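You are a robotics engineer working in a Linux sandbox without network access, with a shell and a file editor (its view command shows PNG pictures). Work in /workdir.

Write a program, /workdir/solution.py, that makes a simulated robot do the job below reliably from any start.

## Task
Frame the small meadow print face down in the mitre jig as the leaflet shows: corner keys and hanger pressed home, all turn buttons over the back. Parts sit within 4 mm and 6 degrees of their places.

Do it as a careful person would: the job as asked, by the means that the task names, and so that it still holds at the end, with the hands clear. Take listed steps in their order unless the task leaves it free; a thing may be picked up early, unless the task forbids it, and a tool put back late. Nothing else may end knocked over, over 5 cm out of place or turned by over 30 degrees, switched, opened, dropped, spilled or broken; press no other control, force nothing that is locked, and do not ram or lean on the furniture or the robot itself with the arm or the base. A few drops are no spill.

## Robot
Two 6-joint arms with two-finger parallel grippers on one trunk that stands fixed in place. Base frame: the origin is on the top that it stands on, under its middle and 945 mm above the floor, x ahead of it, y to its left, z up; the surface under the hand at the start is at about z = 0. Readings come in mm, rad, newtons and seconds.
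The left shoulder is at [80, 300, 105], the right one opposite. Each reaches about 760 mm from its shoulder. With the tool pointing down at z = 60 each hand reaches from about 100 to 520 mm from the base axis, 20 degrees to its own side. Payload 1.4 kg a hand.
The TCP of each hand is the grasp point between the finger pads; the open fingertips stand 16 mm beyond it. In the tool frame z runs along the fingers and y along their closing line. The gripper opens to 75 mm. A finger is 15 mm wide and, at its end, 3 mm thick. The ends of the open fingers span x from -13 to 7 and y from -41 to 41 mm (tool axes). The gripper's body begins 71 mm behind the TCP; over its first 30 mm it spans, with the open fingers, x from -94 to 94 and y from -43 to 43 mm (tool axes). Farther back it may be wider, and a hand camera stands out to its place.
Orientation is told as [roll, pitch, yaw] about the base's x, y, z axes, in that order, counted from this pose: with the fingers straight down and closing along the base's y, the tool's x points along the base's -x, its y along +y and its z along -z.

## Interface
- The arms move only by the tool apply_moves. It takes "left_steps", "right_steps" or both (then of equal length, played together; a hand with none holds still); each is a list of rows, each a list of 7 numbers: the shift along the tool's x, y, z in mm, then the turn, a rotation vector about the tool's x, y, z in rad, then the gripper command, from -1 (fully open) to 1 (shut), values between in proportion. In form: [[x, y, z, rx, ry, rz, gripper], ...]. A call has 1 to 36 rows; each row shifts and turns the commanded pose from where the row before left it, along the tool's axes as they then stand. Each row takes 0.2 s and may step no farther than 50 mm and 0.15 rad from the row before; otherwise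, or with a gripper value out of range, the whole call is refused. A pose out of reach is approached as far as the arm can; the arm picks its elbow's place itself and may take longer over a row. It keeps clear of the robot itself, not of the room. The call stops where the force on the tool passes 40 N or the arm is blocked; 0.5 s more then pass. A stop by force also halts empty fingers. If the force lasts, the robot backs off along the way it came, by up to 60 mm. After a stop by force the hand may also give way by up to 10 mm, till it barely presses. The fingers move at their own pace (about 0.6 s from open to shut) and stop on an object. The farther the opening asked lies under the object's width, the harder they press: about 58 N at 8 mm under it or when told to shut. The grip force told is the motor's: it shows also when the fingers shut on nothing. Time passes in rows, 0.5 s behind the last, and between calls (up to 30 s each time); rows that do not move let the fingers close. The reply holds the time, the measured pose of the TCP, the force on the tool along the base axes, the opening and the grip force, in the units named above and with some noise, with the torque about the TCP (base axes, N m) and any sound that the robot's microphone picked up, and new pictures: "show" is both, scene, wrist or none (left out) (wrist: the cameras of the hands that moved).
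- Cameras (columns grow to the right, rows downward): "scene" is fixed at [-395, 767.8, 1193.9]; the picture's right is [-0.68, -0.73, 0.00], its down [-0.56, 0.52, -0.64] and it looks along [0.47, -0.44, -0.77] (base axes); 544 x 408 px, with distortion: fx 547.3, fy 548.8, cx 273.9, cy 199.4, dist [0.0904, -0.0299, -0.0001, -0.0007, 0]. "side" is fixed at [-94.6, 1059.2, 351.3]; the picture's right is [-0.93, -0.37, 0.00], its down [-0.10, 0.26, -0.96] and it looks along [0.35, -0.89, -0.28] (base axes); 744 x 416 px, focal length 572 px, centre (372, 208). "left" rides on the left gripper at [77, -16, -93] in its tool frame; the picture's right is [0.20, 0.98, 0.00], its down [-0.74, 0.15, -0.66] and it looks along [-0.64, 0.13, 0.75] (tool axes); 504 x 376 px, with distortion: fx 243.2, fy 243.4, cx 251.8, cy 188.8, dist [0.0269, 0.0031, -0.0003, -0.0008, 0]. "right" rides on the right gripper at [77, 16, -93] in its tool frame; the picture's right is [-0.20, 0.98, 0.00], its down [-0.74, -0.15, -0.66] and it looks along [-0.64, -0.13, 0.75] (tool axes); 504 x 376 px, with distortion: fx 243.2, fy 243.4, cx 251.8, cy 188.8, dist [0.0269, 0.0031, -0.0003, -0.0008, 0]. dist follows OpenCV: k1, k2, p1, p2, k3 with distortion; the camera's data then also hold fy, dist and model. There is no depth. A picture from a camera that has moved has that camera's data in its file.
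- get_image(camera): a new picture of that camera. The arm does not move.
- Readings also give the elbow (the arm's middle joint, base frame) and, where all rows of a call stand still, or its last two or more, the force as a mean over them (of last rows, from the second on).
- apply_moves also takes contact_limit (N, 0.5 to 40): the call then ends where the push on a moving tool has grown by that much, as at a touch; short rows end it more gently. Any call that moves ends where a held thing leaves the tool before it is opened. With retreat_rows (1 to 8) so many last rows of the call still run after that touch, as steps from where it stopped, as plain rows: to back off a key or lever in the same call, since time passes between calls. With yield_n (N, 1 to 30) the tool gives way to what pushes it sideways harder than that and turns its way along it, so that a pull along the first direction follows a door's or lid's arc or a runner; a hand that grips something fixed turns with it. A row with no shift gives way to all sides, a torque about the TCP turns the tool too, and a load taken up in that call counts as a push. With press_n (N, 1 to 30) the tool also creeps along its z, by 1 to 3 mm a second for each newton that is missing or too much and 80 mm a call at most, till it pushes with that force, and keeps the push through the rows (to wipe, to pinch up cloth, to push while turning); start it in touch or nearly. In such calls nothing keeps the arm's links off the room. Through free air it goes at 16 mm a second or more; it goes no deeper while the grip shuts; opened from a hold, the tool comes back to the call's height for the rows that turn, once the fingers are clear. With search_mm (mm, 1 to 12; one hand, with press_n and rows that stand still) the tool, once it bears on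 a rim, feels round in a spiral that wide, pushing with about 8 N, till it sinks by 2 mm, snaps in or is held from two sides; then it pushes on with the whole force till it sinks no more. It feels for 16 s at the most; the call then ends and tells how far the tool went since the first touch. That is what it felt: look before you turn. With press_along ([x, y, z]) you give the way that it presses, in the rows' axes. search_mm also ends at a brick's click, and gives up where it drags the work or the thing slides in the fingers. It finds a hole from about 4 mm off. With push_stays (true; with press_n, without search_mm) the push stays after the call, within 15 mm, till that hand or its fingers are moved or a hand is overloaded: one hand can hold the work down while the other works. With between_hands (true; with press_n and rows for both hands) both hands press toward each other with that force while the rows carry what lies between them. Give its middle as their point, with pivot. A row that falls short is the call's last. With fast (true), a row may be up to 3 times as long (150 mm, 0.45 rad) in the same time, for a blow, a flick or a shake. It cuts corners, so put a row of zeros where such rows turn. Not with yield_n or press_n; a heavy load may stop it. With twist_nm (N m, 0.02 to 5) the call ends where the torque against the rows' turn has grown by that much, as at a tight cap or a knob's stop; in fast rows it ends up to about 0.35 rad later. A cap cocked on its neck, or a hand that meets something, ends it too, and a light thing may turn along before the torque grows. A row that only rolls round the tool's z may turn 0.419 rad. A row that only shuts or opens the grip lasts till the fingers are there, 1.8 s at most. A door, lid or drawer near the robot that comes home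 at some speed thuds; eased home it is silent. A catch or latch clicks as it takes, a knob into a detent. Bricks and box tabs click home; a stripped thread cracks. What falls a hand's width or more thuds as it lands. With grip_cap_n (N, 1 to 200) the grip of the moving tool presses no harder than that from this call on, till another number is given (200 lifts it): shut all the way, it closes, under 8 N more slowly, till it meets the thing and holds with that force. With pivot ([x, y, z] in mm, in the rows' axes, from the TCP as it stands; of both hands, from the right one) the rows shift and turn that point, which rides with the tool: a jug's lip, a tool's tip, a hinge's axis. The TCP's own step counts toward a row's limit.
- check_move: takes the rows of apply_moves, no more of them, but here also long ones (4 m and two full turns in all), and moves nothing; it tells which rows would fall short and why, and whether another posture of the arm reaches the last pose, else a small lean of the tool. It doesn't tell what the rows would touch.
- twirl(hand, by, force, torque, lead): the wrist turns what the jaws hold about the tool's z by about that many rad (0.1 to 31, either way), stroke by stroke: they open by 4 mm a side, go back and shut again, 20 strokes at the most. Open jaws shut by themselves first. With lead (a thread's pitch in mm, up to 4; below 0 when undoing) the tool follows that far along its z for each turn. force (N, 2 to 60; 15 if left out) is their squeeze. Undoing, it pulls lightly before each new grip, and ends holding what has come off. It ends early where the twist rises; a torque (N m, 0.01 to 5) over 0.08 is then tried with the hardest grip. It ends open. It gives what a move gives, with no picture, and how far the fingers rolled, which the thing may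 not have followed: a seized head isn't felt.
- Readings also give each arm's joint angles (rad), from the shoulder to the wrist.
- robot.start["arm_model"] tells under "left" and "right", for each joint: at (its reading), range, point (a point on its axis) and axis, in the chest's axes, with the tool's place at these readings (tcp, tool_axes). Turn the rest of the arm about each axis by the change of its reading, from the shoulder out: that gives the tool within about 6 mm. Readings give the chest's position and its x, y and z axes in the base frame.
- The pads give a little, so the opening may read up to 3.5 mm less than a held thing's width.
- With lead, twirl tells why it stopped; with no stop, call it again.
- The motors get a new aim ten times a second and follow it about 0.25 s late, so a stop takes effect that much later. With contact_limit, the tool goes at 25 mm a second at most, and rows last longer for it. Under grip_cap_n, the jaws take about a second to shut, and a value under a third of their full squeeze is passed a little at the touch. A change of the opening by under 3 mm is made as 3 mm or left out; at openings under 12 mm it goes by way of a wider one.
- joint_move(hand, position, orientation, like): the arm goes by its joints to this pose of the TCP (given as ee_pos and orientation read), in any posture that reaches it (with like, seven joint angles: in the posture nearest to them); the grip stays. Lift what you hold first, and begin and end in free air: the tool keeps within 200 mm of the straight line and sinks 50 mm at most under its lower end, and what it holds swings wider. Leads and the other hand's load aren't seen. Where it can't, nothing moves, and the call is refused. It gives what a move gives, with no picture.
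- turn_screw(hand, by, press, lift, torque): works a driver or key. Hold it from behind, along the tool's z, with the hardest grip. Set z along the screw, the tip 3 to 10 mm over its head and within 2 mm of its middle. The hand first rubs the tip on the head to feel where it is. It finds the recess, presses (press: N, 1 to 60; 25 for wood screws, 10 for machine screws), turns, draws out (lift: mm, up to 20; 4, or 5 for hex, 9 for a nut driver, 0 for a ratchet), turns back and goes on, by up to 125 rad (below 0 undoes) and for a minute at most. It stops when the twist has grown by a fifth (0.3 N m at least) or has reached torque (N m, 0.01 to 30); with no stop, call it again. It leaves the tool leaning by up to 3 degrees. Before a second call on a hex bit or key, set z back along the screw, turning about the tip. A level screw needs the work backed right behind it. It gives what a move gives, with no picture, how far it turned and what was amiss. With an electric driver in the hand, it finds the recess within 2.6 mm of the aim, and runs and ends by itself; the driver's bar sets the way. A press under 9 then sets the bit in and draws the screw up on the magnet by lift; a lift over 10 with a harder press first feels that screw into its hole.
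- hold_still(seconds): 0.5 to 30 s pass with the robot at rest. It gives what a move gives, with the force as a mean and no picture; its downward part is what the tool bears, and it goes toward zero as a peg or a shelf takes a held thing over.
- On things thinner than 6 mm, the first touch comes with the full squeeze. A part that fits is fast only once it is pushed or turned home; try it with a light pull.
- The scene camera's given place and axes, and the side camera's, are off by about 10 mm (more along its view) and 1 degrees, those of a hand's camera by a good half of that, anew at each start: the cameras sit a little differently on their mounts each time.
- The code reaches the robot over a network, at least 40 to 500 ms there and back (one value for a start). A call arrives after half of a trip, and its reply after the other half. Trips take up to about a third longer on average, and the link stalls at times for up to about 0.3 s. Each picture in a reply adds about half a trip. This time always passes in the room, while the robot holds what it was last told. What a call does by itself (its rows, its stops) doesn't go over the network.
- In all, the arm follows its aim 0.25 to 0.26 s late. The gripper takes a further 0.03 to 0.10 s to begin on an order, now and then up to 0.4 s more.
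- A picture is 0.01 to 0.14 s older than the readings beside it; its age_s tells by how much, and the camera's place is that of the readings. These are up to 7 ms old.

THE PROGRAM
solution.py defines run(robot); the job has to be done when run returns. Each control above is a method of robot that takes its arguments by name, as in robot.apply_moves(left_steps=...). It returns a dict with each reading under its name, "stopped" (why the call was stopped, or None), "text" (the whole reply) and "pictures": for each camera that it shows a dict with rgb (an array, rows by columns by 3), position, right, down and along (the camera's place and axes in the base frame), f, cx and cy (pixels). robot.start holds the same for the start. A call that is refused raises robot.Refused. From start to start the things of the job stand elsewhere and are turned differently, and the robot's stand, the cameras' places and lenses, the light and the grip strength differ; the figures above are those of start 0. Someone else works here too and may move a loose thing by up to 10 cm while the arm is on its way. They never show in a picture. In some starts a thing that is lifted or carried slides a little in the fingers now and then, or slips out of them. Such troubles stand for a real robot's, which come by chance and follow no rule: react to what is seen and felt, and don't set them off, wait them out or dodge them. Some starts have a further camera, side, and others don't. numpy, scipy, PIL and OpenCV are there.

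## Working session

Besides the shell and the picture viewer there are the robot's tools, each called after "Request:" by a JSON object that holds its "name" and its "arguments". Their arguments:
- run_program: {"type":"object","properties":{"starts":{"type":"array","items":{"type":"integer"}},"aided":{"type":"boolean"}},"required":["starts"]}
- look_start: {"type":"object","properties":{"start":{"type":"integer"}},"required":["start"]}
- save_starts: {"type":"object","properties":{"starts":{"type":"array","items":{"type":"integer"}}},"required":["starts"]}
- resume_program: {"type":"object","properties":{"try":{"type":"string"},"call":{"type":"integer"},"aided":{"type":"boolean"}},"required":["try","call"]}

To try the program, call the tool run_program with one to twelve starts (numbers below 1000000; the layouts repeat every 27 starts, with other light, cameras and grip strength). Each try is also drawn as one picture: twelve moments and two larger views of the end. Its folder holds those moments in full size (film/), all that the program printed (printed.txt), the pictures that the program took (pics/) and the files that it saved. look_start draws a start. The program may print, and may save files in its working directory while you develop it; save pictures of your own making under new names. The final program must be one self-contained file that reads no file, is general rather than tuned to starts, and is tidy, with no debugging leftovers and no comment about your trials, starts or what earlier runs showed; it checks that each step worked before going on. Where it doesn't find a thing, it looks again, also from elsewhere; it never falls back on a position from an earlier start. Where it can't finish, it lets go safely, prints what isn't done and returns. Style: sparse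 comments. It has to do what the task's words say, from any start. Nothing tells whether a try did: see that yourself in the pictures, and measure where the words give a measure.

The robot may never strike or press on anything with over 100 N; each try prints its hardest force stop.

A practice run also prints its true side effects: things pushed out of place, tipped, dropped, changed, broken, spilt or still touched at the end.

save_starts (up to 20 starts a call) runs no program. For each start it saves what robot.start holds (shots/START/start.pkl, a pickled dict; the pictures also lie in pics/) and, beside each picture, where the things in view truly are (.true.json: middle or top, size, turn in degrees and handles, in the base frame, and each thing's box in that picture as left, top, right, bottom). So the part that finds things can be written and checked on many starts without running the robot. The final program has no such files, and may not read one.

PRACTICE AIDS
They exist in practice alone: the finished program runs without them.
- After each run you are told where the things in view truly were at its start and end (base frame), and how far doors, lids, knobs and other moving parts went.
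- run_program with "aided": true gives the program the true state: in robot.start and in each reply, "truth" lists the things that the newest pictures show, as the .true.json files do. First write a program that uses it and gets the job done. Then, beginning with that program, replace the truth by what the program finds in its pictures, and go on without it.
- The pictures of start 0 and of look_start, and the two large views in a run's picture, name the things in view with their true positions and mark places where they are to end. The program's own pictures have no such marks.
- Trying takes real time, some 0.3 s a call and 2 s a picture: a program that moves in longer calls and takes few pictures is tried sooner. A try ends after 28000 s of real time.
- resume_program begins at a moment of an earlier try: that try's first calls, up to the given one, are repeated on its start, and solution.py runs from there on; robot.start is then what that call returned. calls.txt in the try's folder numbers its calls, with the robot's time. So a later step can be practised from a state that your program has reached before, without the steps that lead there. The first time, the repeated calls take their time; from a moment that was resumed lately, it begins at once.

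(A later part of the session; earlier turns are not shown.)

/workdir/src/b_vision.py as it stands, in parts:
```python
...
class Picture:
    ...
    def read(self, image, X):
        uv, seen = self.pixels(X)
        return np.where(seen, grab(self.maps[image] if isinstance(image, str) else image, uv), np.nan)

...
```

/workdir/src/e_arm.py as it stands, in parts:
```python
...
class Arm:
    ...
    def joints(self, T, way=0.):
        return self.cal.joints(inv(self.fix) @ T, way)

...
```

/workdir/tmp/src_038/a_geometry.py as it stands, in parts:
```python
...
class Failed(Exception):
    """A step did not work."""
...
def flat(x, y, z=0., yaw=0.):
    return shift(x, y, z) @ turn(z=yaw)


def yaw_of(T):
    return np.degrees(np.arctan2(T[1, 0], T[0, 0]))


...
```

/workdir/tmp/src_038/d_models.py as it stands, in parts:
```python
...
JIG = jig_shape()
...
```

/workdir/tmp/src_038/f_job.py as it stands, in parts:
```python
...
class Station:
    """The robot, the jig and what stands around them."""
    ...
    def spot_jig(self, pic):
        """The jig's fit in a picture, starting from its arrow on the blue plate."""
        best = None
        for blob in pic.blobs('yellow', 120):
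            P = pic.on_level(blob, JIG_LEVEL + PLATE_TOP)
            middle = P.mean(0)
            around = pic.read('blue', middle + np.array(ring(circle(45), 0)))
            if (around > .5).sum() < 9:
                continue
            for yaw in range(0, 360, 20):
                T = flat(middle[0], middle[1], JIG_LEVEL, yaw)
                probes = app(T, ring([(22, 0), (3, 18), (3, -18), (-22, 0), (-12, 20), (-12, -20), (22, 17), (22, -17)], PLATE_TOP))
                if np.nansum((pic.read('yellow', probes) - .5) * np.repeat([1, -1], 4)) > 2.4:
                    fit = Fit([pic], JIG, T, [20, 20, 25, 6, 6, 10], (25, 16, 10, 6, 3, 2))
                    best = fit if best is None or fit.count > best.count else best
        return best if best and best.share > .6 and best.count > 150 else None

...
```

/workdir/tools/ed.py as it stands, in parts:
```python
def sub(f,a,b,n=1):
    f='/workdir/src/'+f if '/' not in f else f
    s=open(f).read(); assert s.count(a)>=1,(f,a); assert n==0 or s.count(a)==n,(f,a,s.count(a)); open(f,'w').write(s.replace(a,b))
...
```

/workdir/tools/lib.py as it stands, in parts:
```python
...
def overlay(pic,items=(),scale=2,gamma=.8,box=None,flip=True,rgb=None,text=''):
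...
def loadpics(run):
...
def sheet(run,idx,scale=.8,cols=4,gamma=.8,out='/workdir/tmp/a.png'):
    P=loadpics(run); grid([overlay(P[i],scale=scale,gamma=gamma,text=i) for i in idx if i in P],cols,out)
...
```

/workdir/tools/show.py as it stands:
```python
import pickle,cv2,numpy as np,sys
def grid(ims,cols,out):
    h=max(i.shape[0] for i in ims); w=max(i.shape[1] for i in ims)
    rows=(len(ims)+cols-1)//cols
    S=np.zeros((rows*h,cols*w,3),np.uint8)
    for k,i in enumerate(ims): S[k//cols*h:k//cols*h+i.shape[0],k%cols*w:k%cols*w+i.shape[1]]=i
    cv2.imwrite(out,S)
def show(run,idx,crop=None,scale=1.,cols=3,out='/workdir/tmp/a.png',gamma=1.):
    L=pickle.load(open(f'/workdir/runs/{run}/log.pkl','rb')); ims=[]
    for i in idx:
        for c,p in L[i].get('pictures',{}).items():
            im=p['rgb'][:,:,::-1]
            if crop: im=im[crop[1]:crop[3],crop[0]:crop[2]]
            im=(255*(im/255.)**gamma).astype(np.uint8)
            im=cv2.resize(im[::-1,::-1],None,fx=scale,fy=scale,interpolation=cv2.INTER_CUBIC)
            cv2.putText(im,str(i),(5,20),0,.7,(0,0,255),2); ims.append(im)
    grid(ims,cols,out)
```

```bash
cd /workdir && cat src/i_frame.py src/j_sheets.py
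```

```text
# ---------------------------------------------------------------- the frame

ENTERED = 1.8


class Joiner(Handler):
    """Lays the mouldings and keys their corners."""

    def lay_moulding(self, arm, goal):
        thing = arm.load
        for offset, across in ((0, -6, 28), 1.5), ((0, -6, 15), None), ((0, -.6, 14), 1.), ((0, 0, 9), .6):
            self.bear(arm, goal @ pose(offset), across, height=2, angle=.6, tries=5)
        tool = goal @ inv(arm.hold)
        for radius, height in (3, 8), (6, 2), (10, 4), (10, 7):
            arm.wiggle(shift(z=-5) @ tool, radius, 3, shift(z=height) @ tool)
            if self.offset(arm, goal)[2] < .8:
                break
        self.let_go(arm, goal)
        self.stand_back(arm, thing)
        ends = [(x, 0, 0) for x in thing.kind.extent[:2]]
        return (abs(app(inv(goal) @ thing.T, ends) - ends) < [2, 1.6, 2.3]).all()

    def enter(self, arm, goal, height):
        """Lowers the load into a close fit that begins this high over the goal; gives the height at which it stays."""
        tool = goal @ inv(arm.hold)
        arm.dip(shift(z=height - 1) @ tool, arm.hold[:3, 3], 4.5, 2.5)
        arm.move(shift(z=-3) @ tool, 4)
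        if self.offset(arm, goal)[2] > ENTERED:
            arm.wiggle(shift(z=-4) @ tool, 6, 5, shift(z=height) @ tool)
        return self.offset(arm, goal)[2]

    def insert(self, arm, goal, height, hover, locate):
        """Sets the load into the fit that locate finds, trying beside it after a miss; gives its place."""
        self.snapped = False
        for along, across in [(0, 0), (1.3, 0), (-1.3, 0), (0, 0), (0, 1.3), (0, -1.3)] + circle(2.6, n=6):
            self.bear(arm, shift(z=height + hover) @ goal, 1.5, height=2, angle=1, tries=4)
            pic = self.check_hold(arm)
            goal, ray = locate(arm, pic, goal), (arm.T @ arm.hold)[:3, 3] - pic.T[:3, 3]
            aim = pose(app(turn(z=np.degrees(np.arctan2(ray[1], ray[0]))), (along, across, 0))) @ goal
            stay = self.enter(arm, aim, height)
            if self.snapped or stay < ENTERED:
                return aim
            if stay > height:  # an early touch: the load hangs farther along the camera's ray than it seemed
                arm.hold = inv(arm.T) @ pose(ray / ray[2] * (height - 1 - stay) * .8) @ arm.T @ arm.hold
            arm.lift(hover + 3)
        raise Failed(f'the {arm.load.kind.name} does not go in')

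    def press_home(self, arm, top):
        """Pushes on a point with the shut fingertips till something snaps, unless the part stands too high to be in."""
        tool = pose(top + [0, 0, 4], arm.T[:3, :3]) @ shift(z=-TIP)
        arm.move(shift(z=14) @ tool)
        arm.fingers(0)
        arm.move(tool)
        say('tips', tw(inv(tool) @ arm.T), arm.force)
        if arm.T[2, 3] - tool[2, 3] < 6:
            arm.settle(tool, 1, 2, 2, tries=5)
            arm.push(30)
        arm.move(shift(z=14) @ tool)

    def find_slot(self, arm, pic, goal):
        corner = goal @ shift(z=-16)
        slot = Fit([pic], KEY_SLOT.among(corner, [(KEY, arm.T @ arm.hold)]), corner, [1, 1, .2, 0, 0, .7], (4, 3, 2, 2))
        say('slot', slot.share, slot.count, tw(inv(corner) @ slot.T))
        return lying(slot.T, goal[2, 3]) if slot.share > .5 else goal

    def press_key(self, arm, goal):
        thing = arm.load
        home = shift(z=-8) @ self.insert(arm, self.find_slot(arm, arm.picture, goal), 6, 8, self.find_slot)
        top = app(home, (0, 0, 17))
        self.let_go(arm, home)
        for attempt in range(3):
            if not self.snapped:
                if attempt or arm.T[2, 2] > -np.cos(rad(15)):
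                    arm.lift(20)
                    arm = self.point_at(top)[0]
                with suppress(Short):
                    self.press_home(arm, top)
            if self.snapped:
                self.put(thing, home)
                arm.lift(20)
                return True
            self.stand_back(arm, thing)
            say('key', tw(inv(home) @ thing.T))
            x, y, z = app(inv(home), thing.T[:3, 3])
            if np.hypot(x, y) > 6 or z > 11:
                return False
            top = app(home, (x / 2, y / 2, 17))
        return z < 1.8

    def lay_mouldings(self):
        self.find_rack()
        self.fit_all([(name, self.jig @ slot) for name, slot in SIDES.values()], self.lay_moulding, self.jig[:3, 3] + [0, 330, 0])

    def set_keys(self):
        near = self.jig[:3, 3] + [-40, -300, 0]
        self.search({'key': 4, 'hanger': 1}, near)
        self.fit_all([('key', self.jig @ corner @ shift(z=16)) for corner in CORNERS], self.press_key, near)


# ---------------------------------------------------------------- the sheets

class Stacker(Joiner):
    """The right hand draws each sheet from the rack and passes it to the left, which lays it in like a lid."""

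    def pinch(self, thing, G):
        """Grips a sheet in the rack with the hand upright, since a leaning sheet wedges in its slot."""
        arm = self.right
        arm.gap = OPEN
        arm.travel(shift(z=50) @ thing.T @ G)
        starts = [thing.T @ shift(z=z) for z in (0, -4, 4)]
        fit = best_fit([self.look(arm)], self.scene(thing, thing.T), starts, [.5, .7, 2, .5, 1, .2], (8, 6, 4, 3, 2), .75)
        aside = (inv(thing.T @ G) @ fit.T @ G)[1, 3] * (fit.share > .55)
        say('racked', fit.share, fit.count, tw(inv(thing.T) @ fit.T), aside)
        goal = thing.T @ G @ shift(y=aside / 2)
        arm.gap = 28
        arm.move(shift(z=20) @ goal)
        arm.settle(shift(z=20) @ goal, 1.5, 3, 1.5, tries=4)
        arm.move(goal, 8)
        arm.settle(goal, 1, 1, .8, tries=5)
        if apart(arm.T, goal)[0] < 4:
            hold = inv(arm.T) @ thing.T
            arm.fingers(0)
            say('grip', arm.opening, tw(inv(goal) @ arm.T), arm.force)
            if self.pinches(arm, thing):
                return squared(hold, G)
        raise Lost(f'the {thing.kind.name} was missed')

    def draw(self, name):
        """Takes a sheet out of the rack."""
        arm, thing, failed = self.right, self.racked[name], Counter()
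        for _ in range(5):
            self.find_rack()
            costs = {}
            for (_, i), cost in self.grips(thing, thing.T, [(arm, i) for i in range(thing.kind.exact)]).items():
                spare = margin(arm.joints(shift(z=50) @ thing.T @ thing.kind.grasps[i][1]))
                if spare > .02:
                    costs[i] = cost + .15 / min(spare, .3) + 3 * failed[i]
            if not costs:
                raise Failed(f'the {name} is out of reach')
            i = min(costs, key=costs.get)
            say('draw', name, i, list(costs))
            try:
                arm.load, arm.hold = thing, self.pinch(thing, thing.kind.grasps[i][1])
                del self.racked[name], self.obstacles[thing]
                arm.move(shift(z=35) @ arm.T, 8)
                say('drawn', arm.force)
                return arm.move(self.clear_of_rack(thing) @ inv(arm.hold), 15)
            except Failed as trouble:
                if arm.load:
                    raise
                say('TROUBLE', trouble)
                failed[i] += 1
                arm.fingers(28)
                arm.lift(40)
        raise Failed(f'the {name} could not be taken')

    def clear_of_rack(self, thing):
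        """The nearest pose in a drawn sheet's own plane at which it is clear of the others."""
        arm, rack = self.right, [box(self.rack, -89, 89, -95, 95, 0, 133)]
        middle = self.rack @ pose(app(inv(self.rack), thing.T[:3, 3]))
        for back, up, pitch in sorted(itertools.product(range(0, 241, 40), (50, 100, 155, 185), (0, 12, 24, 36)), key=sum):
            T = middle @ shift(-back, 0, up) @ turn(y=-pitch) @ inv(middle) @ thing.T
            if box_gaps(moved(T, thing.kind.balls), rack).min() > 12 and \
                    min(map(margin, arm.line(T @ inv(arm.hold)))) > .02 and arm.room(T @ inv(arm.hold)) > 12:
                return T
        return shift(z=15) @ arm.T @ arm.hold

    def pinches(self, arm, thing):
        return .4 < arm.opening < thing.kind.width + 1.5

    def meetings(self, G):
        """Poses of the right hand's sheet at which the left can take it by the grasp G, the best first."""
        giver, taker, options = self.right, self.left, []
        for _ in range(600):
            x, y, z, yaw, pitch, roll = self.random.uniform((280, -150, 200, -80, 0, 25), (380, 100, 280, -20, 40, 60))
            S = flat(x, y, z, yaw) @ turn(roll, pitch) @ pose(R=in_rack('back')[:3, :3])
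            qs = [arm.joints(T @ shift(z=back)) for arm, T in ((giver, S @ inv(giver.hold)), (taker, S @ G)) for back in (0, -50)]
            if min(map(margin, qs)) > .15:
                room = min(*(arm.clearance(q, 30, other=False) for arm, q in zip((giver, giver, taker, taker), qs)),
                           ball_gap(giver.balls(qs[0], loaded=False), taker.balls(qs[2], 30)))
                options.append((min(room, 45) + 30 * min(min(map(margin, qs)), .35) - abs(y - self.jig[1, 3]) / 100, S))
        say('handover', sorted(round(o[0], 1) for o in options)[-3:])
        return [S for _, S in sorted(options, key=lambda option: -option[0])]

    def hand_over(self, G):
        giver, taker = self.right, self.left
        thing = giver.load
        for S in self.meetings(G)[:4]:
            try:
                giver.travel(S @ inv(giver.hold))
                goal = giver.T @ giver.hold @ G
                taker.gap = 30
                taker.travel(goal @ shift(z=-50))
                taker.move(goal, 10)
                taker.settle(goal, 1, 1, 1, tries=5)
                hold = inv(taker.T) @ giver.T @ giver.hold
                taker.fingers(0)
                say('taken', taker.opening, giver.opening, tw(inv(goal) @ taker.T), taker.force, giver.force)
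                if self.pinches(taker, thing):
                    break
                G = G @ shift(z=8)
            except Slipped:
                raise
            except Failed as trouble:
                say('TROUBLE', trouble)
            taker.fingers(30)
            if taker.clearance(taker.q) < 15:
                taker.move(taker.T @ shift(z=-50))
            taker.park()
        else:
            raise Failed(f'the {thing.kind.name} was not handed over')
        giver.fingers(30)
        giver.load, taker.load, taker.hold = None, thing, squared(hold, G)
        giver.move(giver.T @ shift(z=-45))

    def hinged(self, level, angle, gap=0., height=0.):
        """Pose of a sheet that leans with its right edge on this level, so far from the rebate's wall."""
        return self.jig @ shift(0, gap - 90.5, level + height) @ turn(x=angle) @ shift(y=SHEET[1])

    def measure_sheet(self, pic):
        """Learns from the right hand's picture how the sheet sits in the left hand; tells whether it was seen."""
        arm = self.left
        if not self.pinches(arm, arm.load):
            raise Slipped(f'the {arm.load.kind.name} slipped out')
        T = arm.T @ arm.hold
        starts = [T @ shift(x, y) for y in (0, -4, 4) for x in (0, -4, 4)]
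        fit = best_fit([pic], self.scene(arm.load, T), starts, [3, 3, 1.5, .7, .7, 1], (8, 6, 4, 3, 2), .92)
        if fit.share < .85:
            pads = T @ shift(*app(inv(arm.hold), (0, 0, TIP - 6))[:2])
            starts = [pads @ turn(z=a) @ shift(x, y) @ inv(pads) @ T for a in (0, -4, 4, -8, 8) for x in (0, -8, 8) for y in (0, -9, 9, 18)]
            slid = best_fit([pic], self.scene(arm.load, T), starts, [6, 6, 2, 1, 1, 4], (16, 11, 7, 5, 3, 2), .88)
            fit = slid if slid.share > fit.share + .06 else fit
        say('sheet', fit.share, fit.count, tw(inv(T) @ fit.T))
        if fit.share > .5:
            arm.hold = inv(arm.T) @ fit.T
        return fit.share > .5

    def lower_edge(self, level):
        """Sets the sheet's right edge down inside the rebate."""
        arm, corners = self.left, [(x, -SHEET[1], 0) for x in (-SHEET[0], SHEET[0])]
        arm.travel(self.hinged(DEPTH, 22, 8, 24) @ inv(arm.hold))
        self.measure_sheet(self.right.view(app(self.jig, (0, -50, 40)), 205, 95, 10))
        for _ in range(5):
            arm.move(self.hinged(DEPTH, 20, 6, 7) @ inv(arm.hold), 8)
            self.measure_sheet(self.look(self.right))
            for z, gap, height in (DEPTH + 3, 6, 2), (DEPTH - 3, 5.5, 1.2), ((DEPTH - 3 + level) / 2, 3.5, 2), (level, 3, 2):
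                arm.settle(self.hinged(z, 20, gap) @ inv(arm.hold), .7, height, .7, app(arm.hold, np.mean(corners, 0)), 4)
                say('settled', app(inv(self.jig) @ arm.T @ arm.hold, corners).ravel())
            seen = self.measure_sheet(self.look(self.right))
            x, y, z = app(inv(self.jig) @ arm.T @ arm.hold, corners).T
            say('edge', x, y, z, arm.force)
            if seen and abs(x.mean()) < 1.5 and z.max() < max(level + 2, DEPTH - 4) and (level > LIP or y.max() < -85.3):
                return y.mean() + 90.5
        raise Failed(f'the {arm.load.kind.name} does not enter the frame')

    def slide_off(self, level, distance):
        """Opens, slides the sheet this far to the wall, lowers it on the steepening lower finger and draws that away."""
        arm, gap = self.left, 30.
        G, rest = inv(arm.hold), shift(0, SHEET[1], arm.load.kind.width / 2 - gap / 2)
        bite = SHEET[1] - app(G, (0, 0, TIP))[1] + 2
        arm.fingers(gap)
        arm.load = None
        first, poses = (inv(self.jig) @ self.hinged(level, 20) @ rest)[2, 3], []
        for t in np.linspace(0, 1, 16)[1:]:
            z = first + ramp(t, .2, 1) * (DEPTH + 5 + bite * np.sin(rad(50)) - first)
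            y = np.sqrt((2 * SHEET[1]) ** 2 - (z - level) ** 2) - 93.5 + (distance + 3) * ramp(t, .2, 0)
            poses.append(self.jig @ shift(0, y, z) @ turn(x=20 + 30 * ramp(t, .2, 1)) @ inv(rest) @ G)
        arm.follow([arm.joints(T) for T in poses])
        say('ramp', bite, tw(inv(poses[-1]) @ arm.T), app(inv(self.jig) @ arm.T, [(0, 15, 16), (0, -15, 16)]).ravel())
        arm.move(shift(y=bite * .65 + 15) @ poses[-1], 4)
        arm.move(shift(0, 55, 50) @ poses[-1])

    def post(self, pic, others=()):
        """Fit of the post on the back, taken to lie flush in the frame."""
        starts = [self.jig @ shift(POST_AT + x, y, DEPTH) for x in (0, 5, -5) for y in (0, 5, -5)]
        fit = best_fit([pic], POST.among(starts[0], others), starts, [5, 5, 0, 0, 0, 0], (8, 5, 3, 2))
        say('post', fit.share, fit.count, tw(inv(starts[0]) @ fit.T))
        return fit.T if fit.share > .6 else None

    def lies_flat(self, name, pic):
        """A sheet that is in leaves the rebate's edges bare; the back, as brown as they, is judged by its post."""
        if name == 'back':
            T = self.post(pic)
            return T is not None and abs(app(inv(self.jig) @ T, (-POST_AT, 1.5, 0))[:2]).max() < 3
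        edges = [(x, 90.5, 21) for x in range(-56, 57, 8)] + [(x, y, DEPTH) for x in (-66.2, 66.2) for y in range(-80, 81, 10)]
        bare = pic.read('solid', app(self.jig, edges))
        say('bare', (bare < .15).sum(), (bare >= .15).sum(), np.sort(bare)[:6])
        return (bare < .15).sum() < 5 and (bare >= .15).sum() > 20

    def rub(self, name, radius):
        """Drags a sheet by its left end to the right and round, with the shut fingertips, so that it drops off the rim."""
        arm, tool = self.point_at(app(self.jig, (0, 76, DEPTH + THICKNESS[name])))
        arm.move(shift(z=-9) @ tool, 8)
        dragged = pose(-radius * self.jig[:3, 1] - 9 * UP) @ tool
        arm.move(dragged, 3)
        say('dragged', tw(inv(tool) @ arm.T), arm.force)
        arm.wiggle(shift(z=-2) @ blend(shift(z=-9) @ tool, dragged, .4), radius)
        say('rubbed', tw(inv(tool) @ arm.T), arm.force)
        arm.move(shift(z=40) @ tool)

    def seat(self, name):
        pic = self.look(self.right)
        for radius, heading in (10, 80), (14, 60), (20, 95):
            if self.lies_flat(name, pic):
                return
            self.rub(name, radius)
            pic = self.right.view(app(self.jig, (0, 0, DEPTH)), 220, heading, 10, 25)
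        if not self.lies_flat(name, pic):
            raise Failed(f'the {name} does not lie flat in the frame')

    def lay_sheet(self, name, level):
        self.draw(name)
        self.hand_over(edge_grasp(name, 24, SHEET[1], -82))
        checkpoint(self, 'handed ' + name)
        self.lay_in(name, level)

    def lay_in(self, name, level):
        thing = self.left.load
        self.slide_off(level, self.lower_edge(level))
        self.put(thing, self.jig @ shift(z=level))
        thing.placed = True
        self.seat(name)
        self.floor = level + THICKNESS[name]

    def lay_sheets(self):
        level = LIP
        for name, thickness in THICKNESS.items():
            if name in self.racked:
                self.lay_sheet(name, level)
            elif self.left.load and self.left.load.kind.name == name: self.lay_in(name, level)  # DEV
            level += thickness
```

```bash
cd /workdir && cat src/k_finish.py src/z_dev.py tools/lib.py tools/ed.py
```

```text
# ---------------------------------------------------------------- buttons and hanger

class Framer(Stacker):
    """Closes the back and mounts the hanger."""

    def find_button(self, pic, pivot, expected):
        """A button's pivot and its angle from the moulding, or None if the picture does not show it."""
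        starts = [pivot @ turn(z=a) for a in sorted(range(0, 111, 15), key=lambda a: abs(a - expected))]
        fit = best_fit([pic], BUTTON, starts, [1, 1, .3, 0, 0, 12], (5, 3, 2, 2))
        say('button', fit.share, fit.count, tw(inv(pivot) @ fit.T))
        if fit.share > .6 and fit.count > 15:
            angle = yaw_of(inv(pivot) @ fit.T)
            return fit.T @ turn(z=-angle), angle

    def sweep(self, pivot, angle):
        """The arm and the grip on a button's tab that turn it farthest towards square, with the angle reached."""
        options, angles = [], np.linspace(angle, 90, 13)
        for arm, heading, pitch in itertools.product(self.arms, (0, 180), (0, 12, -12, 25)):
            G = grasp(14, 0, 4, heading, pitch)
            spare = np.minimum.accumulate([min(margin(arm.joints(shift(z=z) @ pivot @ turn(z=a) @ G)) for z in (0, 35)) for a in angles])
            n = (spare > .05).sum()
            if n > 3:
                options.append((n - abs(pitch) / 20 + min(spare[n - 1], .3), arm, G, angles[n - 1]))
        if not options:
            raise Failed('a turn button is out of reach')
        return max(options, key=lambda option: option[0])[1:]

    def swing(self, arm, pivot, G, angle, end):
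        """Grips a button's tab and takes it round; gives the angle that it should have now."""
        tool = pivot @ turn(z=angle) @ G
        arm.gap = 16
        with suppress(Short):
            arm.move(shift(z=13) @ tool)
            arm.settle(shift(z=13) @ tool, 1.5, 3, 1.5, tries=3)
            arm.move(tool, 5)
            arm.settle(tool, 1, 1, 1.5, tries=4)
            arm.fingers(0)
            say('tab', arm.name, arm.opening, angle, end, tw(inv(tool) @ arm.T), arm.force)
            if 1 < arm.opening < 5:
                arm.follow([arm.joints(pivot @ turn(z=a) @ G) for a in np.linspace(angle, end, int(abs(end - angle) / 5) + 2)], False)
                arm.settle(pivot @ turn(z=end) @ G, 2, 2, 1.2, tries=3)
                say('turned', arm.opening, tw(inv(pivot @ turn(z=end) @ G) @ arm.T), arm.force)
                angle = end
        arm.fingers(16)
        arm.move(shift(z=32) @ pivot @ turn(z=angle) @ G)
        return angle

    def turn_button(self, pivot, angle):
        for _ in range(7):
            arm, G, end = self.sweep(pivot, angle)
            arm.gap = OPEN
            arm.travel(shift(z=32) @ pivot @ turn(z=angle) @ G)
            found = self.find_button(self.look(arm), pivot, angle) or self.find_button(arm.view(pivot[:3, 3], 150), pivot, angle)
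            if found:
                at, angle = found
                if abs(angle - 90) < 4:
                    return
                distance, twisted = apart(arm.T, shift(z=32) @ pivot @ turn(z=angle) @ G)
                if distance < 12 and twisted < 9:
                    angle = self.swing(arm, at, G, angle, end)
        raise Failed('a turn button could not be turned')

    def turn_buttons(self, expected=0.):
        for side, (name, slot) in SIDES.items():
            for x in PIVOTS[name]:
                pivot = self.jig @ slot @ shift(x, 2, DEPTH)
                self.turn_button(pivot, expected)
                self.obstacles[f'{side} button {x}'] = box(pivot, -5, 5, -5, 22, 0, 14)

    def find_post(self, arm, pic, goal):
        T = self.post(pic, [(HANGER, arm.T @ arm.hold)])
        return goal if T is None else pose(T[:3, 3], goal[:3, :3])

    def press_hanger(self, arm, goal):
        thing = arm.load
        goal = self.insert(arm, self.find_post(arm, arm.picture, goal), 5.5, 24, self.find_post)
        arm.push(18)
        self.let_go(arm, goal)
        self.stand_back(arm, thing)
        say('hanger', self.snapped, tw(inv(goal) @ thing.T))
        askew = abs(yaw_of(inv(self.jig) @ thing.T))
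        if not self.snapped and askew < 3 and apart(goal, thing.T)[0] < 6:
            top = app(goal, (0, 0, 9))
            arm = self.point_at(top)[0]
            self.press_home(arm, top)
            self.stand_back(arm, thing)
            say('hanger', self.snapped, tw(inv(goal) @ thing.T))
        return self.snapped

    def mount_hanger(self):
        self.fit_all([('hanger', self.jig @ shift(POST_AT, 0, DEPTH))], self.press_hanger, self.jig[:3, 3] + [-40, -300, 0])
        if any(thing.placed and abs(yaw_of(inv(self.jig) @ thing.T)) > 6 for thing in self.named('hanger')):
            raise Failed('the hanger sits askew')
        self.turn_buttons(90.)

    def withdraw(self, arm):
        """Sets down whatever the hand still holds and takes the hand away."""
        if arm.load:
            drop = next(d for d in range(0, 700, 3) if arm.room(shift(z=-d) @ arm.T, skip=('low', 'unseen')) < 0)
            arm.move(shift(z=-drop) @ arm.T)
            arm.fingers(arm.load.kind.width + 20)
            arm.load = None
        if arm.clearance(arm.q, other=False) < 5:
            arm.move(arm.T @ shift(z=-45))
        arm.park()


def run(robot):
    job = Framer(robot)
    steps = {'finding the jig': job.calibrate, 'mouldings': job.lay_mouldings, 'corner keys': job.set_keys,
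             'sheets': job.lay_sheets, 'turn buttons': job.turn_buttons, 'hanger': job.mount_hanger}
    try:
        for name in list(steps):
            steps[name]()
            del steps[name]
        print('The print is framed.')
    except (Failed, robot.Refused) as trouble:
        print(f'Stopped, because {trouble}. Not done: {", ".join(steps)}.')
    for arm in job.arms:
        try:
            job.withdraw(arm)
        except (Failed, robot.Refused) as trouble:
            print(f'The {arm.name} hand could not be taken away: {trouble}.')
# ---------------------------------------------------------------- development harness
import pickle, glob, os, io, traceback, time as _time
np.set_printoptions(precision=2, suppress=True, linewidth=170)
_log = open('log.txt', 'w', buffering=1)
_S = dict(calls=0, pics=0, job=None)
def say(*a): print(f"[{_S['calls']} p{_S['pics']}]", *[round(x, 2) if isinstance(x, float) else x for x in a], file=_log)
def tw(T): return untwist(T) * [1, 1, 1, 57.3, 57.3, 57.3]
class _Proxy:
    def __init__(s, r): s.r = r; s.start = r.start; s.Refused = r.Refused
    def __getattr__(s, n):
        f = getattr(s.r, n)
        def g(**k):
            _S['calls'] += 1
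            try: r = f(**k)
            except s.Refused as e:
                say('REFUSED', n, e); raise
            odd = {a: b for a, b in r.items() if b and not any(w in a for w in ('ee_pos', 'orientation', 'force', 'torque', 'opening', 'joint', 'elbow', 'chest', 'text', 'time', 'pictures', 'truth'))}
            if odd: say('ODD', n, {a: b for a, b in k.items() if 'steps' not in a}, str(odd)[:400])
            return r
        return g
_look = Arm.look
def _logged_look(self):
    pic = _look(self); _S['pics'] += 1
    if _S['pics'] > _S.get('most', 999): raise RuntimeError('too many pictures')
    d = dict(pic.data); d['rgb'] = cv2.imencode('.png', d['rgb'])[1]
    with open('pics.pkl', 'ab') as f: pickle.dump((_S['pics'], self.side, d, pic.mount, pic.opening, pic.T, self.q, self.way), f)
    return pic
Arm.look = _logged_look
class _Keep:
    def __init__(s, data): s.data = data
class _P(pickle.Pickler):
    def persistent_id(s, o):
        if isinstance(o, _Proxy): return 'robot'
        if isinstance(o, type) and globals().get(o.__name__) is o and o.__module__ == _P.__module__: return o.__name__
        if isinstance(o, Kind): return ('kind', o.name)
def checkpoint(job, name):
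    job.call('hold_still', seconds=.5)
    for a in job.arms: a.picture = _Keep(a.picture.data)
    with open(f"ck_{job.reply['time']:.1f}.pkl", 'wb') as f: _P(f).dump((job, _S['calls']))
    say('CHECKPOINT', name, 't', job.reply['time'])
def restore(robot):
    def load(p):
        u = pickle.Unpickler(open(p, 'rb')); u.persistent_load = lambda k: robot if k == 'robot' else KINDS[k[1]] if isinstance(k, tuple) else globals().get(k)
        return u.load()
    if 'FROM' in globals():
        job, n = load('/workdir/runs/' + FROM); job.call('hold_still', seconds=.5)
        for a in job.arms: a.aim, a.aim_known = a.read, False
        return job
    for p in sorted(glob.glob("/workdir/runs/*/ck_*.pkl"))[::-1]:
        if abs(float(p.split('ck_')[1][:-4]) - robot.start['time']) > 2.5: continue
        job, n = load(p)
        if 'left_ee_pos' not in robot.start or norm(np.array(job.reply['left_ee_pos']) - robot.start['left_ee_pos']) + norm(np.array(job.reply['right_ee_pos']) - robot.start['right_ee_pos']) < 2:
            _S['calls'] = n; say('restored', p); return job
    raise RuntimeError('no checkpoint at %s' % robot.start['time'])
def dev_run(robot, cls, body):
    robot = _Proxy(robot); t = _time.time(); c = _time.process_time()
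    job = restore(robot) if robot.start['time'] > 0 else cls(robot)
    _S['job'] = job
    try: body(job)
    except Exception:
        say(traceback.format_exc()); print(traceback.format_exc().strip().split(chr(10))[-1][-100:])
    say('END real', _time.time() - t, 'cpu', _time.process_time() - c)
import glob,pickle,sys,json,time
sys.path[:0]=['/workdir/tools']
for _f in sorted(glob.glob('/workdir/src/[a-y]_*.py')): exec(compile(open(_f).read(),_f,'exec'))
np.set_printoptions(precision=2, suppress=True, linewidth=170)
from show import grid
def overlay(pic,items=(),scale=2,gamma=.8,box=None,flip=True,rgb=None,text=''):
    src=np.clip(pic.im if rgb is None else rgb,0,255)
    im=cv2.resize((255*(src[:,:,::-1]/255)**gamma).astype(np.uint8),None,fx=scale,fy=scale,interpolation=cv2.INTER_CUBIC)
    for shape,T in items:
        uv=shape.outline(pic,inv(pic.T)@T,gap=3/scale*1.5)[1] if isinstance(shape,Shape) else pic.pixels(app(T,shape))[0]
        for u in (uv+.5)*scale-.5:
            if 0<=u[0]<im.shape[1]-1 and 0<=u[1]<im.shape[0]-1: im[int(u[1]+.5),int(u[0]+.5)]=(0,255,0)
    if box is not None:
        if len(box)==2:
            c=pic.pixels(np.array([box[0]],float))[0][0]; h=box[1]; c=np.clip(c,h,pic.size-h); box=[c[0]-h,c[1]-h,c[0]+h,c[1]+h]
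        b=(np.array(box)*scale).astype(int); im=im[b[1]:b[3],b[0]:b[2]]
    im=np.ascontiguousarray(im[::-1,::-1] if flip else im)
    if text: cv2.putText(im,str(text),(4,18),0,.6,(0,0,255),2)
    return im
def mapview(pic):
    m=pic.maps; return (m['blue'][...,None]*[0,0,255]+m['yellow'][...,None]*[255,255,0]+m['wood'][...,None]*[200,0,0]+m['finger'][...,None]*[0,110,0]+pic.hidden[...,None]*[40,40,40]).astype(np.float32)
def qof(r,c): return joints_for(1 if c=='left' else -1,pose(r[c+'_ee_pos'],Rotation.from_euler('xyz',r[c+'_orientation']).as_matrix()@DOWN))
def oldpics(run,cal='006_start4'):
    xs,Jg,mounts,_=pickle.load(open('/workdir/tmp/cal.pkl','rb'))[cal]; L=pickle.load(open(f'/workdir/runs/{run}/log.pkl','rb')); out={}
    for i,r in enumerate(L):
        for c,d in r.get('pictures',{}).items():
            sd=1 if c=='left' else -1; q=qof(r,c)
            out[i]=Picture(d,mounts[sd],r[c+'_opening'],Calibration(sd,xs[sd]).pose(q,np.clip((q-qof(L[i-1],c))/.002,-1,1))@mounts[sd])
    return out,Jg
def rectify(pic,T,x0,x1,y0,y1,res,gamma=.7,ticks=5):
    X,Y=np.meshgrid(np.arange(x0,x1,res),np.arange(y1,y0,-res)); uv=pic.pixels(app(T,np.stack([X,Y,0*X],-1)))[0].astype(np.float32)
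    im=cv2.remap(pic.im,uv[...,0],uv[...,1],cv2.INTER_CUBIC); im=(255*(np.clip(im[:,:,::-1],0,255)/255)**gamma).astype(np.uint8)
    if ticks:
        for x in np.arange(np.ceil(x0/ticks)*ticks,x1,ticks):
            for y in np.arange(np.ceil(y0/ticks)*ticks,y1,ticks): cv2.circle(im,(int((x-x0)/res+.5),int((y1-y)/res+.5)),2 if x==0 or y==0 else 1,(0,255,0),-1)
    return im
def shapefit(make,P,names,views,reaches=(4,3,2,2),slack=(3,3,3,2,2,2),sig=2.):
    """views: [pics,T]; make(P) must keep its edges in order."""
    P=np.array(P,float); sig=np.ones(len(P))*sig
    for reach in reaches:
        S=make(P); dE=[(make(P+e*.01).edges-S.edges)/.01 for e in np.eye(len(P))]; A=np.diag(1/sig**2); B=np.zeros(len(P)); al=[]
        for v in views:
            v[1]=Fit(v[0],S,v[1],slack,(reach,reach)).T; T=v[1]; Js=[];Jp=[];R=[]
            for pic in v[0]:
                C=inv(pic.T)@T; X,uv,N,k=S.outline(pic,C,2.); k=S.kinds[k]
                if not len(X): continue
                ok,at=find_edges(pic,uv,N,k,reach); X,N,at=X[ok],N[ok],at[ok]
                a=S.edges[:,0]; d=S.edges[:,1]-a; t=np.clip(((X[:,None]-a)*d).sum(2)/(d*d).sum(1),0,1); i=norm(a+t[...,None]*d-X[:,None],axis=2).argmin(1); t=t[np.arange(len(i)),i][:,None]
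                f=lambda C,X:((pic.project(app(C,X))-at)*N).sum(1); r=f(C,X); R.append(r)
                Jp.append(np.stack([(f(C@twist(e*1e-4),X)-r)/1e-4 for e in np.eye(6)],1)); Js.append(np.stack([(f(C,X+.01*(D[i,0]*(1-t)+D[i,1]*t))-r)/.01 for D in dE],1))
            if not R: continue
            r=np.concatenate(R); w=np.sqrt(1/(1+(r/(reach/4))**2))[:,None]; Jp=np.vstack(Jp)*w; Js=np.vstack(Js)*w; s=np.r_[slack[:3],rad(slack[3:])]+1e-6
            Hp=Jp.T@Jp+np.diag(1/s**2); K=Js.T@Jp@np.linalg.inv(Hp); A+=Js.T@Js-K@Jp.T@Js; B+=Js.T@(r*w[:,0])-K@Jp.T@(r*w[:,0]); al.append(r)
        P=P-np.linalg.solve(A,B); al=np.concatenate(al)
    print(len(al),'med',np.median(abs(al)).round(3),dict(zip(names.split(),P.round(2).tolist())),'sd',np.sqrt(np.diag(np.linalg.inv(A))).round(2))
    return P
def rundir(run):
    import os
    return f'/workdir/runs/{run}' if os.path.isdir(f'/workdir/runs/{run}') else sorted(glob.glob(f'/workdir/runs/{run}*'))[0]
def loadpics(run):
    run=rundir(run); out={}
    class Lazy(dict):
        def __getitem__(s,i):
            n,side,d,m,o,T,q,way=dict.__getitem__(s,i); d=dict(d); d['rgb']=cv2.imdecode(d['rgb'],1); p=Picture(d,m,o,T); p.side,p.q,p.way,p.data=side,q,way,d; return p
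    out=Lazy()
    with open(run+'/pics.pkl','rb') as f:
        while True:
            try: x=pickle.load(f); out[x[0]]=x
            except EOFError: return out
def loadjob(run,k=-1):
    p=sorted(glob.glob(rundir(run)+'/ck_*.pkl'),key=lambda p:float(p.split('ck_')[1][:-4]))[k]
    u=pickle.Unpickler(open(p,'rb')); u.persistent_load=lambda k:KINDS[k[1]] if isinstance(k,tuple) else globals().get(k); return u.load()[0]
def sheet(run,idx,scale=.8,cols=4,gamma=.8,out='/workdir/tmp/a.png'):
    P=loadpics(run); grid([overlay(P[i],scale=scale,gamma=gamma,text=i) for i in idx if i in P],cols,out)
def truth(start):
    out=[]
    for f in glob.glob(f'/workdir/shots/{start if start<30 else start%27}/pics/*.true.json'):
        t=json.load(open(f))
        for x in (t if isinstance(t,list) else t['things']):
            k=x.get('centre')
            if not any(y['name']==x['name'] and y.get('centre')==k for y in out): out.append(x)
    return out
def rehide(p,job):
    a=job.left if p.side>0 else job.right
    for x in job.arms: x.load=None
    p.hide(a.balls(p.q)[-14:]); return p
def near_truth(t,start):
    c=app(t.T,(np.mean(t.kind.extent[:2]),0,0)); b=min((x for x in truth(start) if 'size' in x),key=lambda x:norm(np.array(x['centre'][:2])-c[:2]))
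    return b['name'],(c[:2]-b['centre'][:2]).round(1),round(wrap(yaw_of(t.T)-b['yaw']),1)
class _Keep: pass
say=lambda *a:None
tw=lambda T: (untwist(T)*[1,1,1,57.3,57.3,57.3]).round(2)
checkpoint=say
def edgeview(p,shape,T,reach,box,scale=4,gamma=.6):
    X,uv,N,k=shape.outline(p,inv(p.T)@T); ok,at=find_edges(p,uv,N,shape.kinds[k],reach)
    im=overlay(p,[],scale=scale,gamma=gamma,flip=False)
    for u,a,o in zip(uv,at,ok):
        u=((u+.5)*scale).astype(int); a=((a+.5)*scale).astype(int)
        cv2.circle(im,tuple(u),1,(0,255,0) if o else (255,0,255),-1)
        if o: cv2.line(im,tuple(u),tuple(a),(0,0,255),1)
    b=np.array(box)*scale
    return np.ascontiguousarray(im[b[1]:b[3],b[0]:b[2]][::-1,::-1])
def sub(f,a,b,n=1):
    f='/workdir/src/'+f if '/' not in f else f
    s=open(f).read(); assert s.count(a)>=1,(f,a); assert n==0 or s.count(a)==n,(f,a,s.count(a)); open(f,'w').write(s.replace(a,b))
def between(f,a,b,new):
    """replaces from a (inclusive) up to b (exclusive; None: the end)"""
    f='/workdir/src/'+f if '/' not in f else f
    s=open(f).read(); assert s.count(a)==1,(f,a,s.count(a)); i=s.index(a); j=len(s) if b is None else s.index(b,i+1); open(f,'w').write(s[:i]+new+s[j:])
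```

```bash
cd /workdir && cp -r src tmp/src_042 && cat runs/042_start51/log.txt | cut -c1-200 | head -40; rm -f tmp/a.png; python - <<'E'
exec(open('tools/lib.py').read())
P=loadpics('042_start51'); print(list(P))
j=Station.__new__(Station)
p=P[1]
f=j.spot_jig(p); print(f.T, f.share, f.count, yaw_of(f.T))
cv2.imwrite('tmp/a.png',overlay(p,[(JIG,f.T)],scale=2))
E
```

```text
[9 p1] leaving
[9 p1] Traceback (most recent call last):
  File "solution.py", line 2189, in body
    getattr(job, name)(); job.done.append(name); checkpoint(job, name)
    ~~~~~~~~~~~~~~~~~~^^
  File "solution.py", line 1049, in calibrate
    for i, T in enumerate(self.calibration_poses(arm, 9)):
                          ~~~~~~~~~~~~~~~~~~~~~~^^^^^^^^
  File "solution.py", line 1033, in calibration_poses
    Q = np.array([arm.joints(T) for T in poses]) * [3, 2, 2, 1.5, 1.5, 1]
        ~~~~~~~~~~~~~~~~~~~~~~~~~~~~~~~~~~~~~~~~~^~~~~~~~~~~~~~~~~~~~~~~~
ValueError: operands could not be broadcast together with shapes (0,) (6,) 

[9 p1] Traceback (most recent call last):
  File "solution.py", line 2189, in body
    getattr(job, name)(); job.done.append(name); checkpoint(job, name)
    ~~~~~~~~~~~~~~~~~~^^
  File "solution.py", line 1049, in calibrate
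    for i, T in enumerate(self.calibration_poses(arm, 9)):
                          ~~~~~~~~~~~~~~~~~~~~~~^^^^^^^^
  File "solution.py", line 1033, in calibration_poses
    Q = np.array([arm.joints(T) for T in poses]) * [3, 2, 2, 1.5, 1.5, 1]
        ~~~~~~~~~~~~~~~~~~~~~~~~~~~~~~~~~~~~~~~~~^~~~~~~~~~~~~~~~~~~~~~~~
ValueError: operands could not be broadcast together with shapes (0,) (6,) 

During handling of the above exception, another exception occurred:

Traceback (most recent call last):
  File "solution.py", line 2178, in dev_run
    try: body(job)
         ~~~~^^^^^
  File "solution.py", line 2193, in body
    for arm in job.arms: job.withdraw(arm)
                         ~~~~~~~~~~~~^^^^^
  File "solution.py", line 2100, in withdraw
    arm.move(arm.T @ shift(z=-45))
    ~~~~~~~~^^^^^^^^^^^^^^^^^^^^^^
  File "solution.py", line 790, in move
    raise Failed(f'the {self.name} arm cannot reach')
<run_path>.Failed: the left arm cannot reach
[1]
[[ -1.    -0.    -0.01 304.25]
 [  0.    -1.    -0.   -90.06]
 [ -0.01  -0.     1.    18.79]
 [  0.     0.     0.     1.  ]] 0.719047619047619 177 179.88293030157854
```

View /workdir/tmp/a.png

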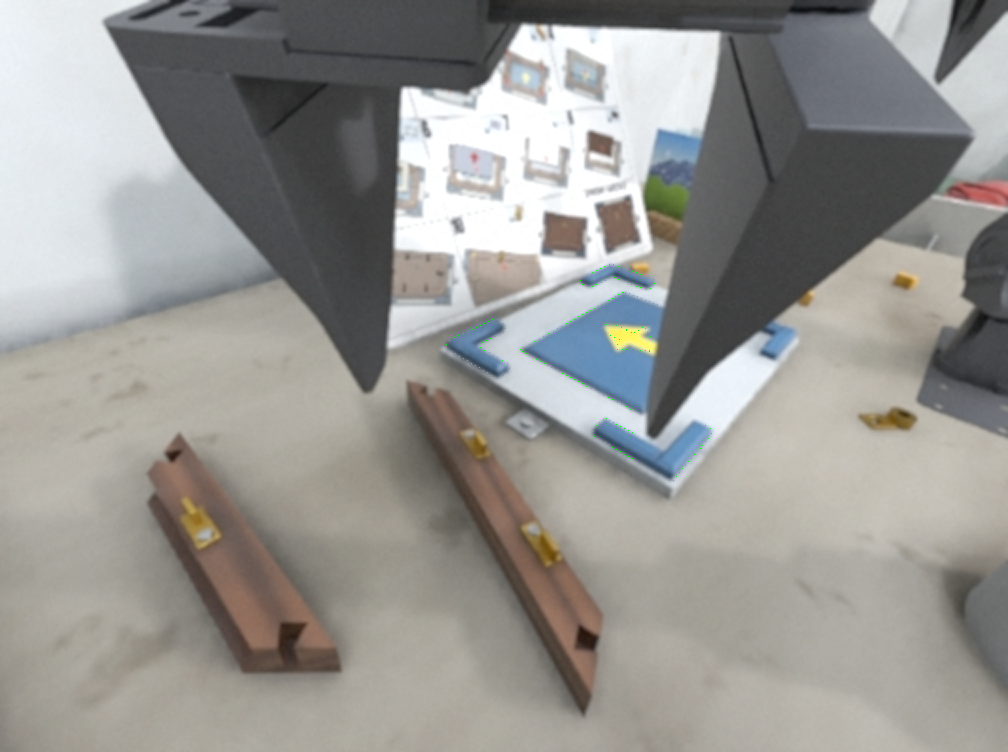

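```bash
cd /workdir && python - <<'E'
exec(open('tools/ed.py').read())
sub('f_job.py',"for yaw in range(0, 360, 20):\n                T = flat(middle","for yaw in range(-80, 81, 20):\n                T = flat(middle")
sub('f_job.py','''starting from its arrow on the blue plate."""''','''starting from its arrow, which points away from the robot."""''')
sub('f_job.py',"""        Q = np.array([arm.joints(T) for T in poses])""","""        if len(poses) < count:
            raise Failed(f'the {arm.name} arm has no room over the jig')
        Q = np.array([arm.joints(T) for T in poses])""")
E
cat tmp/t_plan.py; grep -E "TROUBLE|plan|refit|leaflet" runs/042_start75/log.txt | cut -c1-200; ls runs/042_start75; rm -f tmp/a.png; python - <<'E'
exec(open('tools/lib.py').read())
P=loadpics('042_start75'); print(list(P))
sheet('042_start75',list(P)[-12:])
E
```

```text
exec(open('/workdir/tools/lib.py').read()); exec(open('/workdir/tools/fake.py').read())
def setup(s):
    j=Framer(Fake(s)); tr=truth(s)
    sheets=[x for x in tr if x['name']=='foam filler sheet']
    Jy=-85 if sheets and sheets[0]['centre'][1]<-320 else 115
    j.set_jig(flat(300,Jy,12)); j.set_leaflet(j.jig@shift(135,45 if s==13 else 0,-12),212); j.obstacles['low']=box(np.eye(4),0,640,-700,750,0,30)
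    j.racked={n:Thing(KINDS[n],None) for n in THICKNESS}
    f=sheets[0]; j.set_rack(flat(f['centre'][0],f['centre'][1],0,wrap(f['yaw'],180)))
    for x in tr:
        n=x['name']
        if 'walnut moulding' in n and x['centre'][1]<560+Jy+85:
            k=KINDS[n.split()[0]]; j.put(Thing(k,None),flat(*x['centre'][:2],0,x['yaw']))
        elif n=='dovetail key': j.put(Thing(KINDS['key'],None),flat(*x['centre'][:2],0,x['yaw']-45))
        elif n=='press-on hanger': j.put(Thing(KINDS['hanger'],None),flat(*x['centre'][:2],0,x['yaw']+90)@shift(-9.4))
    return j
def sim(j,goals):
    n=0; txt=''
    while goals:
        t=time.time(); found=j.next_carry(goals,Counter())
        if not found: return txt+' NOWAY %s'%[(t.kind.name,t.T[:2,3].round(),round(yaw_of(t.T))) for t in j.named(*[g[0] for g in goals]) if not t.placed]
        k,thing,((arm,i),T,last)=found; j.put(thing,T); n+=1; txt+=arm.name[0].upper() if last else arm.name[0]
        if time.time()-t>6: txt+='(%d s)'%(time.time()-t)
        if last: thing.placed=True; del goals[k]
        if n>16: return txt+' LOOP'
    return txt
if __name__=='__main__':
  for s in map(int,sys.argv[1:]):
    j=setup(s); c=Counter(t.kind.name for t in j.things)
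    out=[s,j.jig[1,3],[c[k] for k in('short','long','key','hanger')]]
    if c['short']==2==c['long']: out.append(sim(j,[(name,j.jig@slot) for name,slot in SIDES.values()]))
    else:
        for t in j.named(*LENGTHS): j.forget(t)
        for name,slot in SIDES.values(): t=Thing(KINDS[name],None); j.put(t,j.jig@slot); t.placed=True
    out.append(sim(j,[('key',j.jig@c_@shift(z=16)) for c_ in CORNERS[:c['key']]]))
    lv=LIP
    for name,th in THICKNESS.items():
        t=j.racked[name]; g=[i for (by,i) in j.grips(t,t.T) if by is j.right and margin(by.joints(shift(z=50)@t.T@t.kind.grasps[i][1]))>.02]
        out.append(len(g)); del j.racked[name]; j.put(t,j.jig@shift(z=lv)); t.placed=True; lv+=th; j.floor=lv
    for side,(name,slot) in SIDES.items():
        for x in PIVOTS[name]: j.obstacles[f'{side} button {x}']=box(j.jig@slot@shift(x,2,DEPTH),-5,5,-5,22,0,14)
    if c['hanger']: out.append(sim(j,[('hanger',j.jig@shift(POST_AT,0,DEPTH))]))
    print(*out,flush=True)
[66 p19] leaflet 0.93 [141.94  -0.23 -12.     0.     0.     0.02]
[80 p23] plan short [316.14 330.75   0.  ] 11.08 left 0 [300.01 -47.49  17.1 ] 44.79 False
[83 p24] refit 0.8 157 [ 0.81  0.77  0.11  0.19  0.2  -0.06]
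[95 p25] plan short [301.14 -47.49  17.1 ] 2.0 right 0 [ 299.51 -184.99   12.  ] -0.21 True
[99 p26] refit 0.99 192 [-0.35  0.43 -0.66 -0.1   0.23 -0.2 ]
[124 p29] refit 0.86 319 [-0.59  0.18  0.04 -0.81  0.24  0.11]
[124 p29] plan long [205.11 153.17   0.  ] 2.33 right 0 [373.87 -85.76  12.  ] 89.79 True
[127 p30] refit 0.95 236 [-0.41 -0.44 -0.16 -0.25  0.13  0.21]
[157 p33] refit 0.9 457 [-0.6   0.18  0.22  0.09  0.63  0.06]
[157 p33] plan long [390.48 458.35   0.  ] 13.35 left 5 [300.01 -47.49  17.1 ] 104.79 False
[160 p34] refit 0.97 266 [ 0.34  1.06  0.52 -0.09  0.05 -0.05]
[177 p35] plan long [298.65 -47.66  17.1 ] 3.62 right 9 [225.87 -85.23  12.  ] -90.21 True
[181 p36] refit 0.93 224 [ 1.35  1.9  -1.37 -0.18 -0.31 -0.16]
[210 p39] refit 0.9 413 [ 0.04 -0.28  0.17  0.44 -0.45 -0.13]
[210 p39] plan short [468.57 183.14   0.  ] 14.88 left 21 [299.91 -73.49  17.1 ] -105.21 False
[213 p40] refit 0.71 130 [ 1.6   0.66 -1.39 -0.21  0.16 -0.11]
[222 p40] TROUBLE the short was missed
[225 p41] TROUBLE no way [('short', array([547.65, 155.25,   0.  ]))]
[228 p42] TROUBLE no way [('short', array([547.64, 155.3 ,   0.  ]))]
[231 p43] TROUBLE no way [('short', array([547.  , 155.76,   0.  ]))]
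calls.txt
ck_125.2.pkl
film
film.png
log.txt
pics
pics.pkl
printed.txt
solution.py
[1, 2, 3, 4, 5, 6, 7, 8, 9, 10, 11, 12, 13, 14, 15, 16, 17, 18, 19, 20, 21, 22, 23, 24, 25, 26, 27, 28, 29, 30, 31, 32, 33, 34, 35, 36, 37, 38, 39, 40, 41, 42, 43]
```

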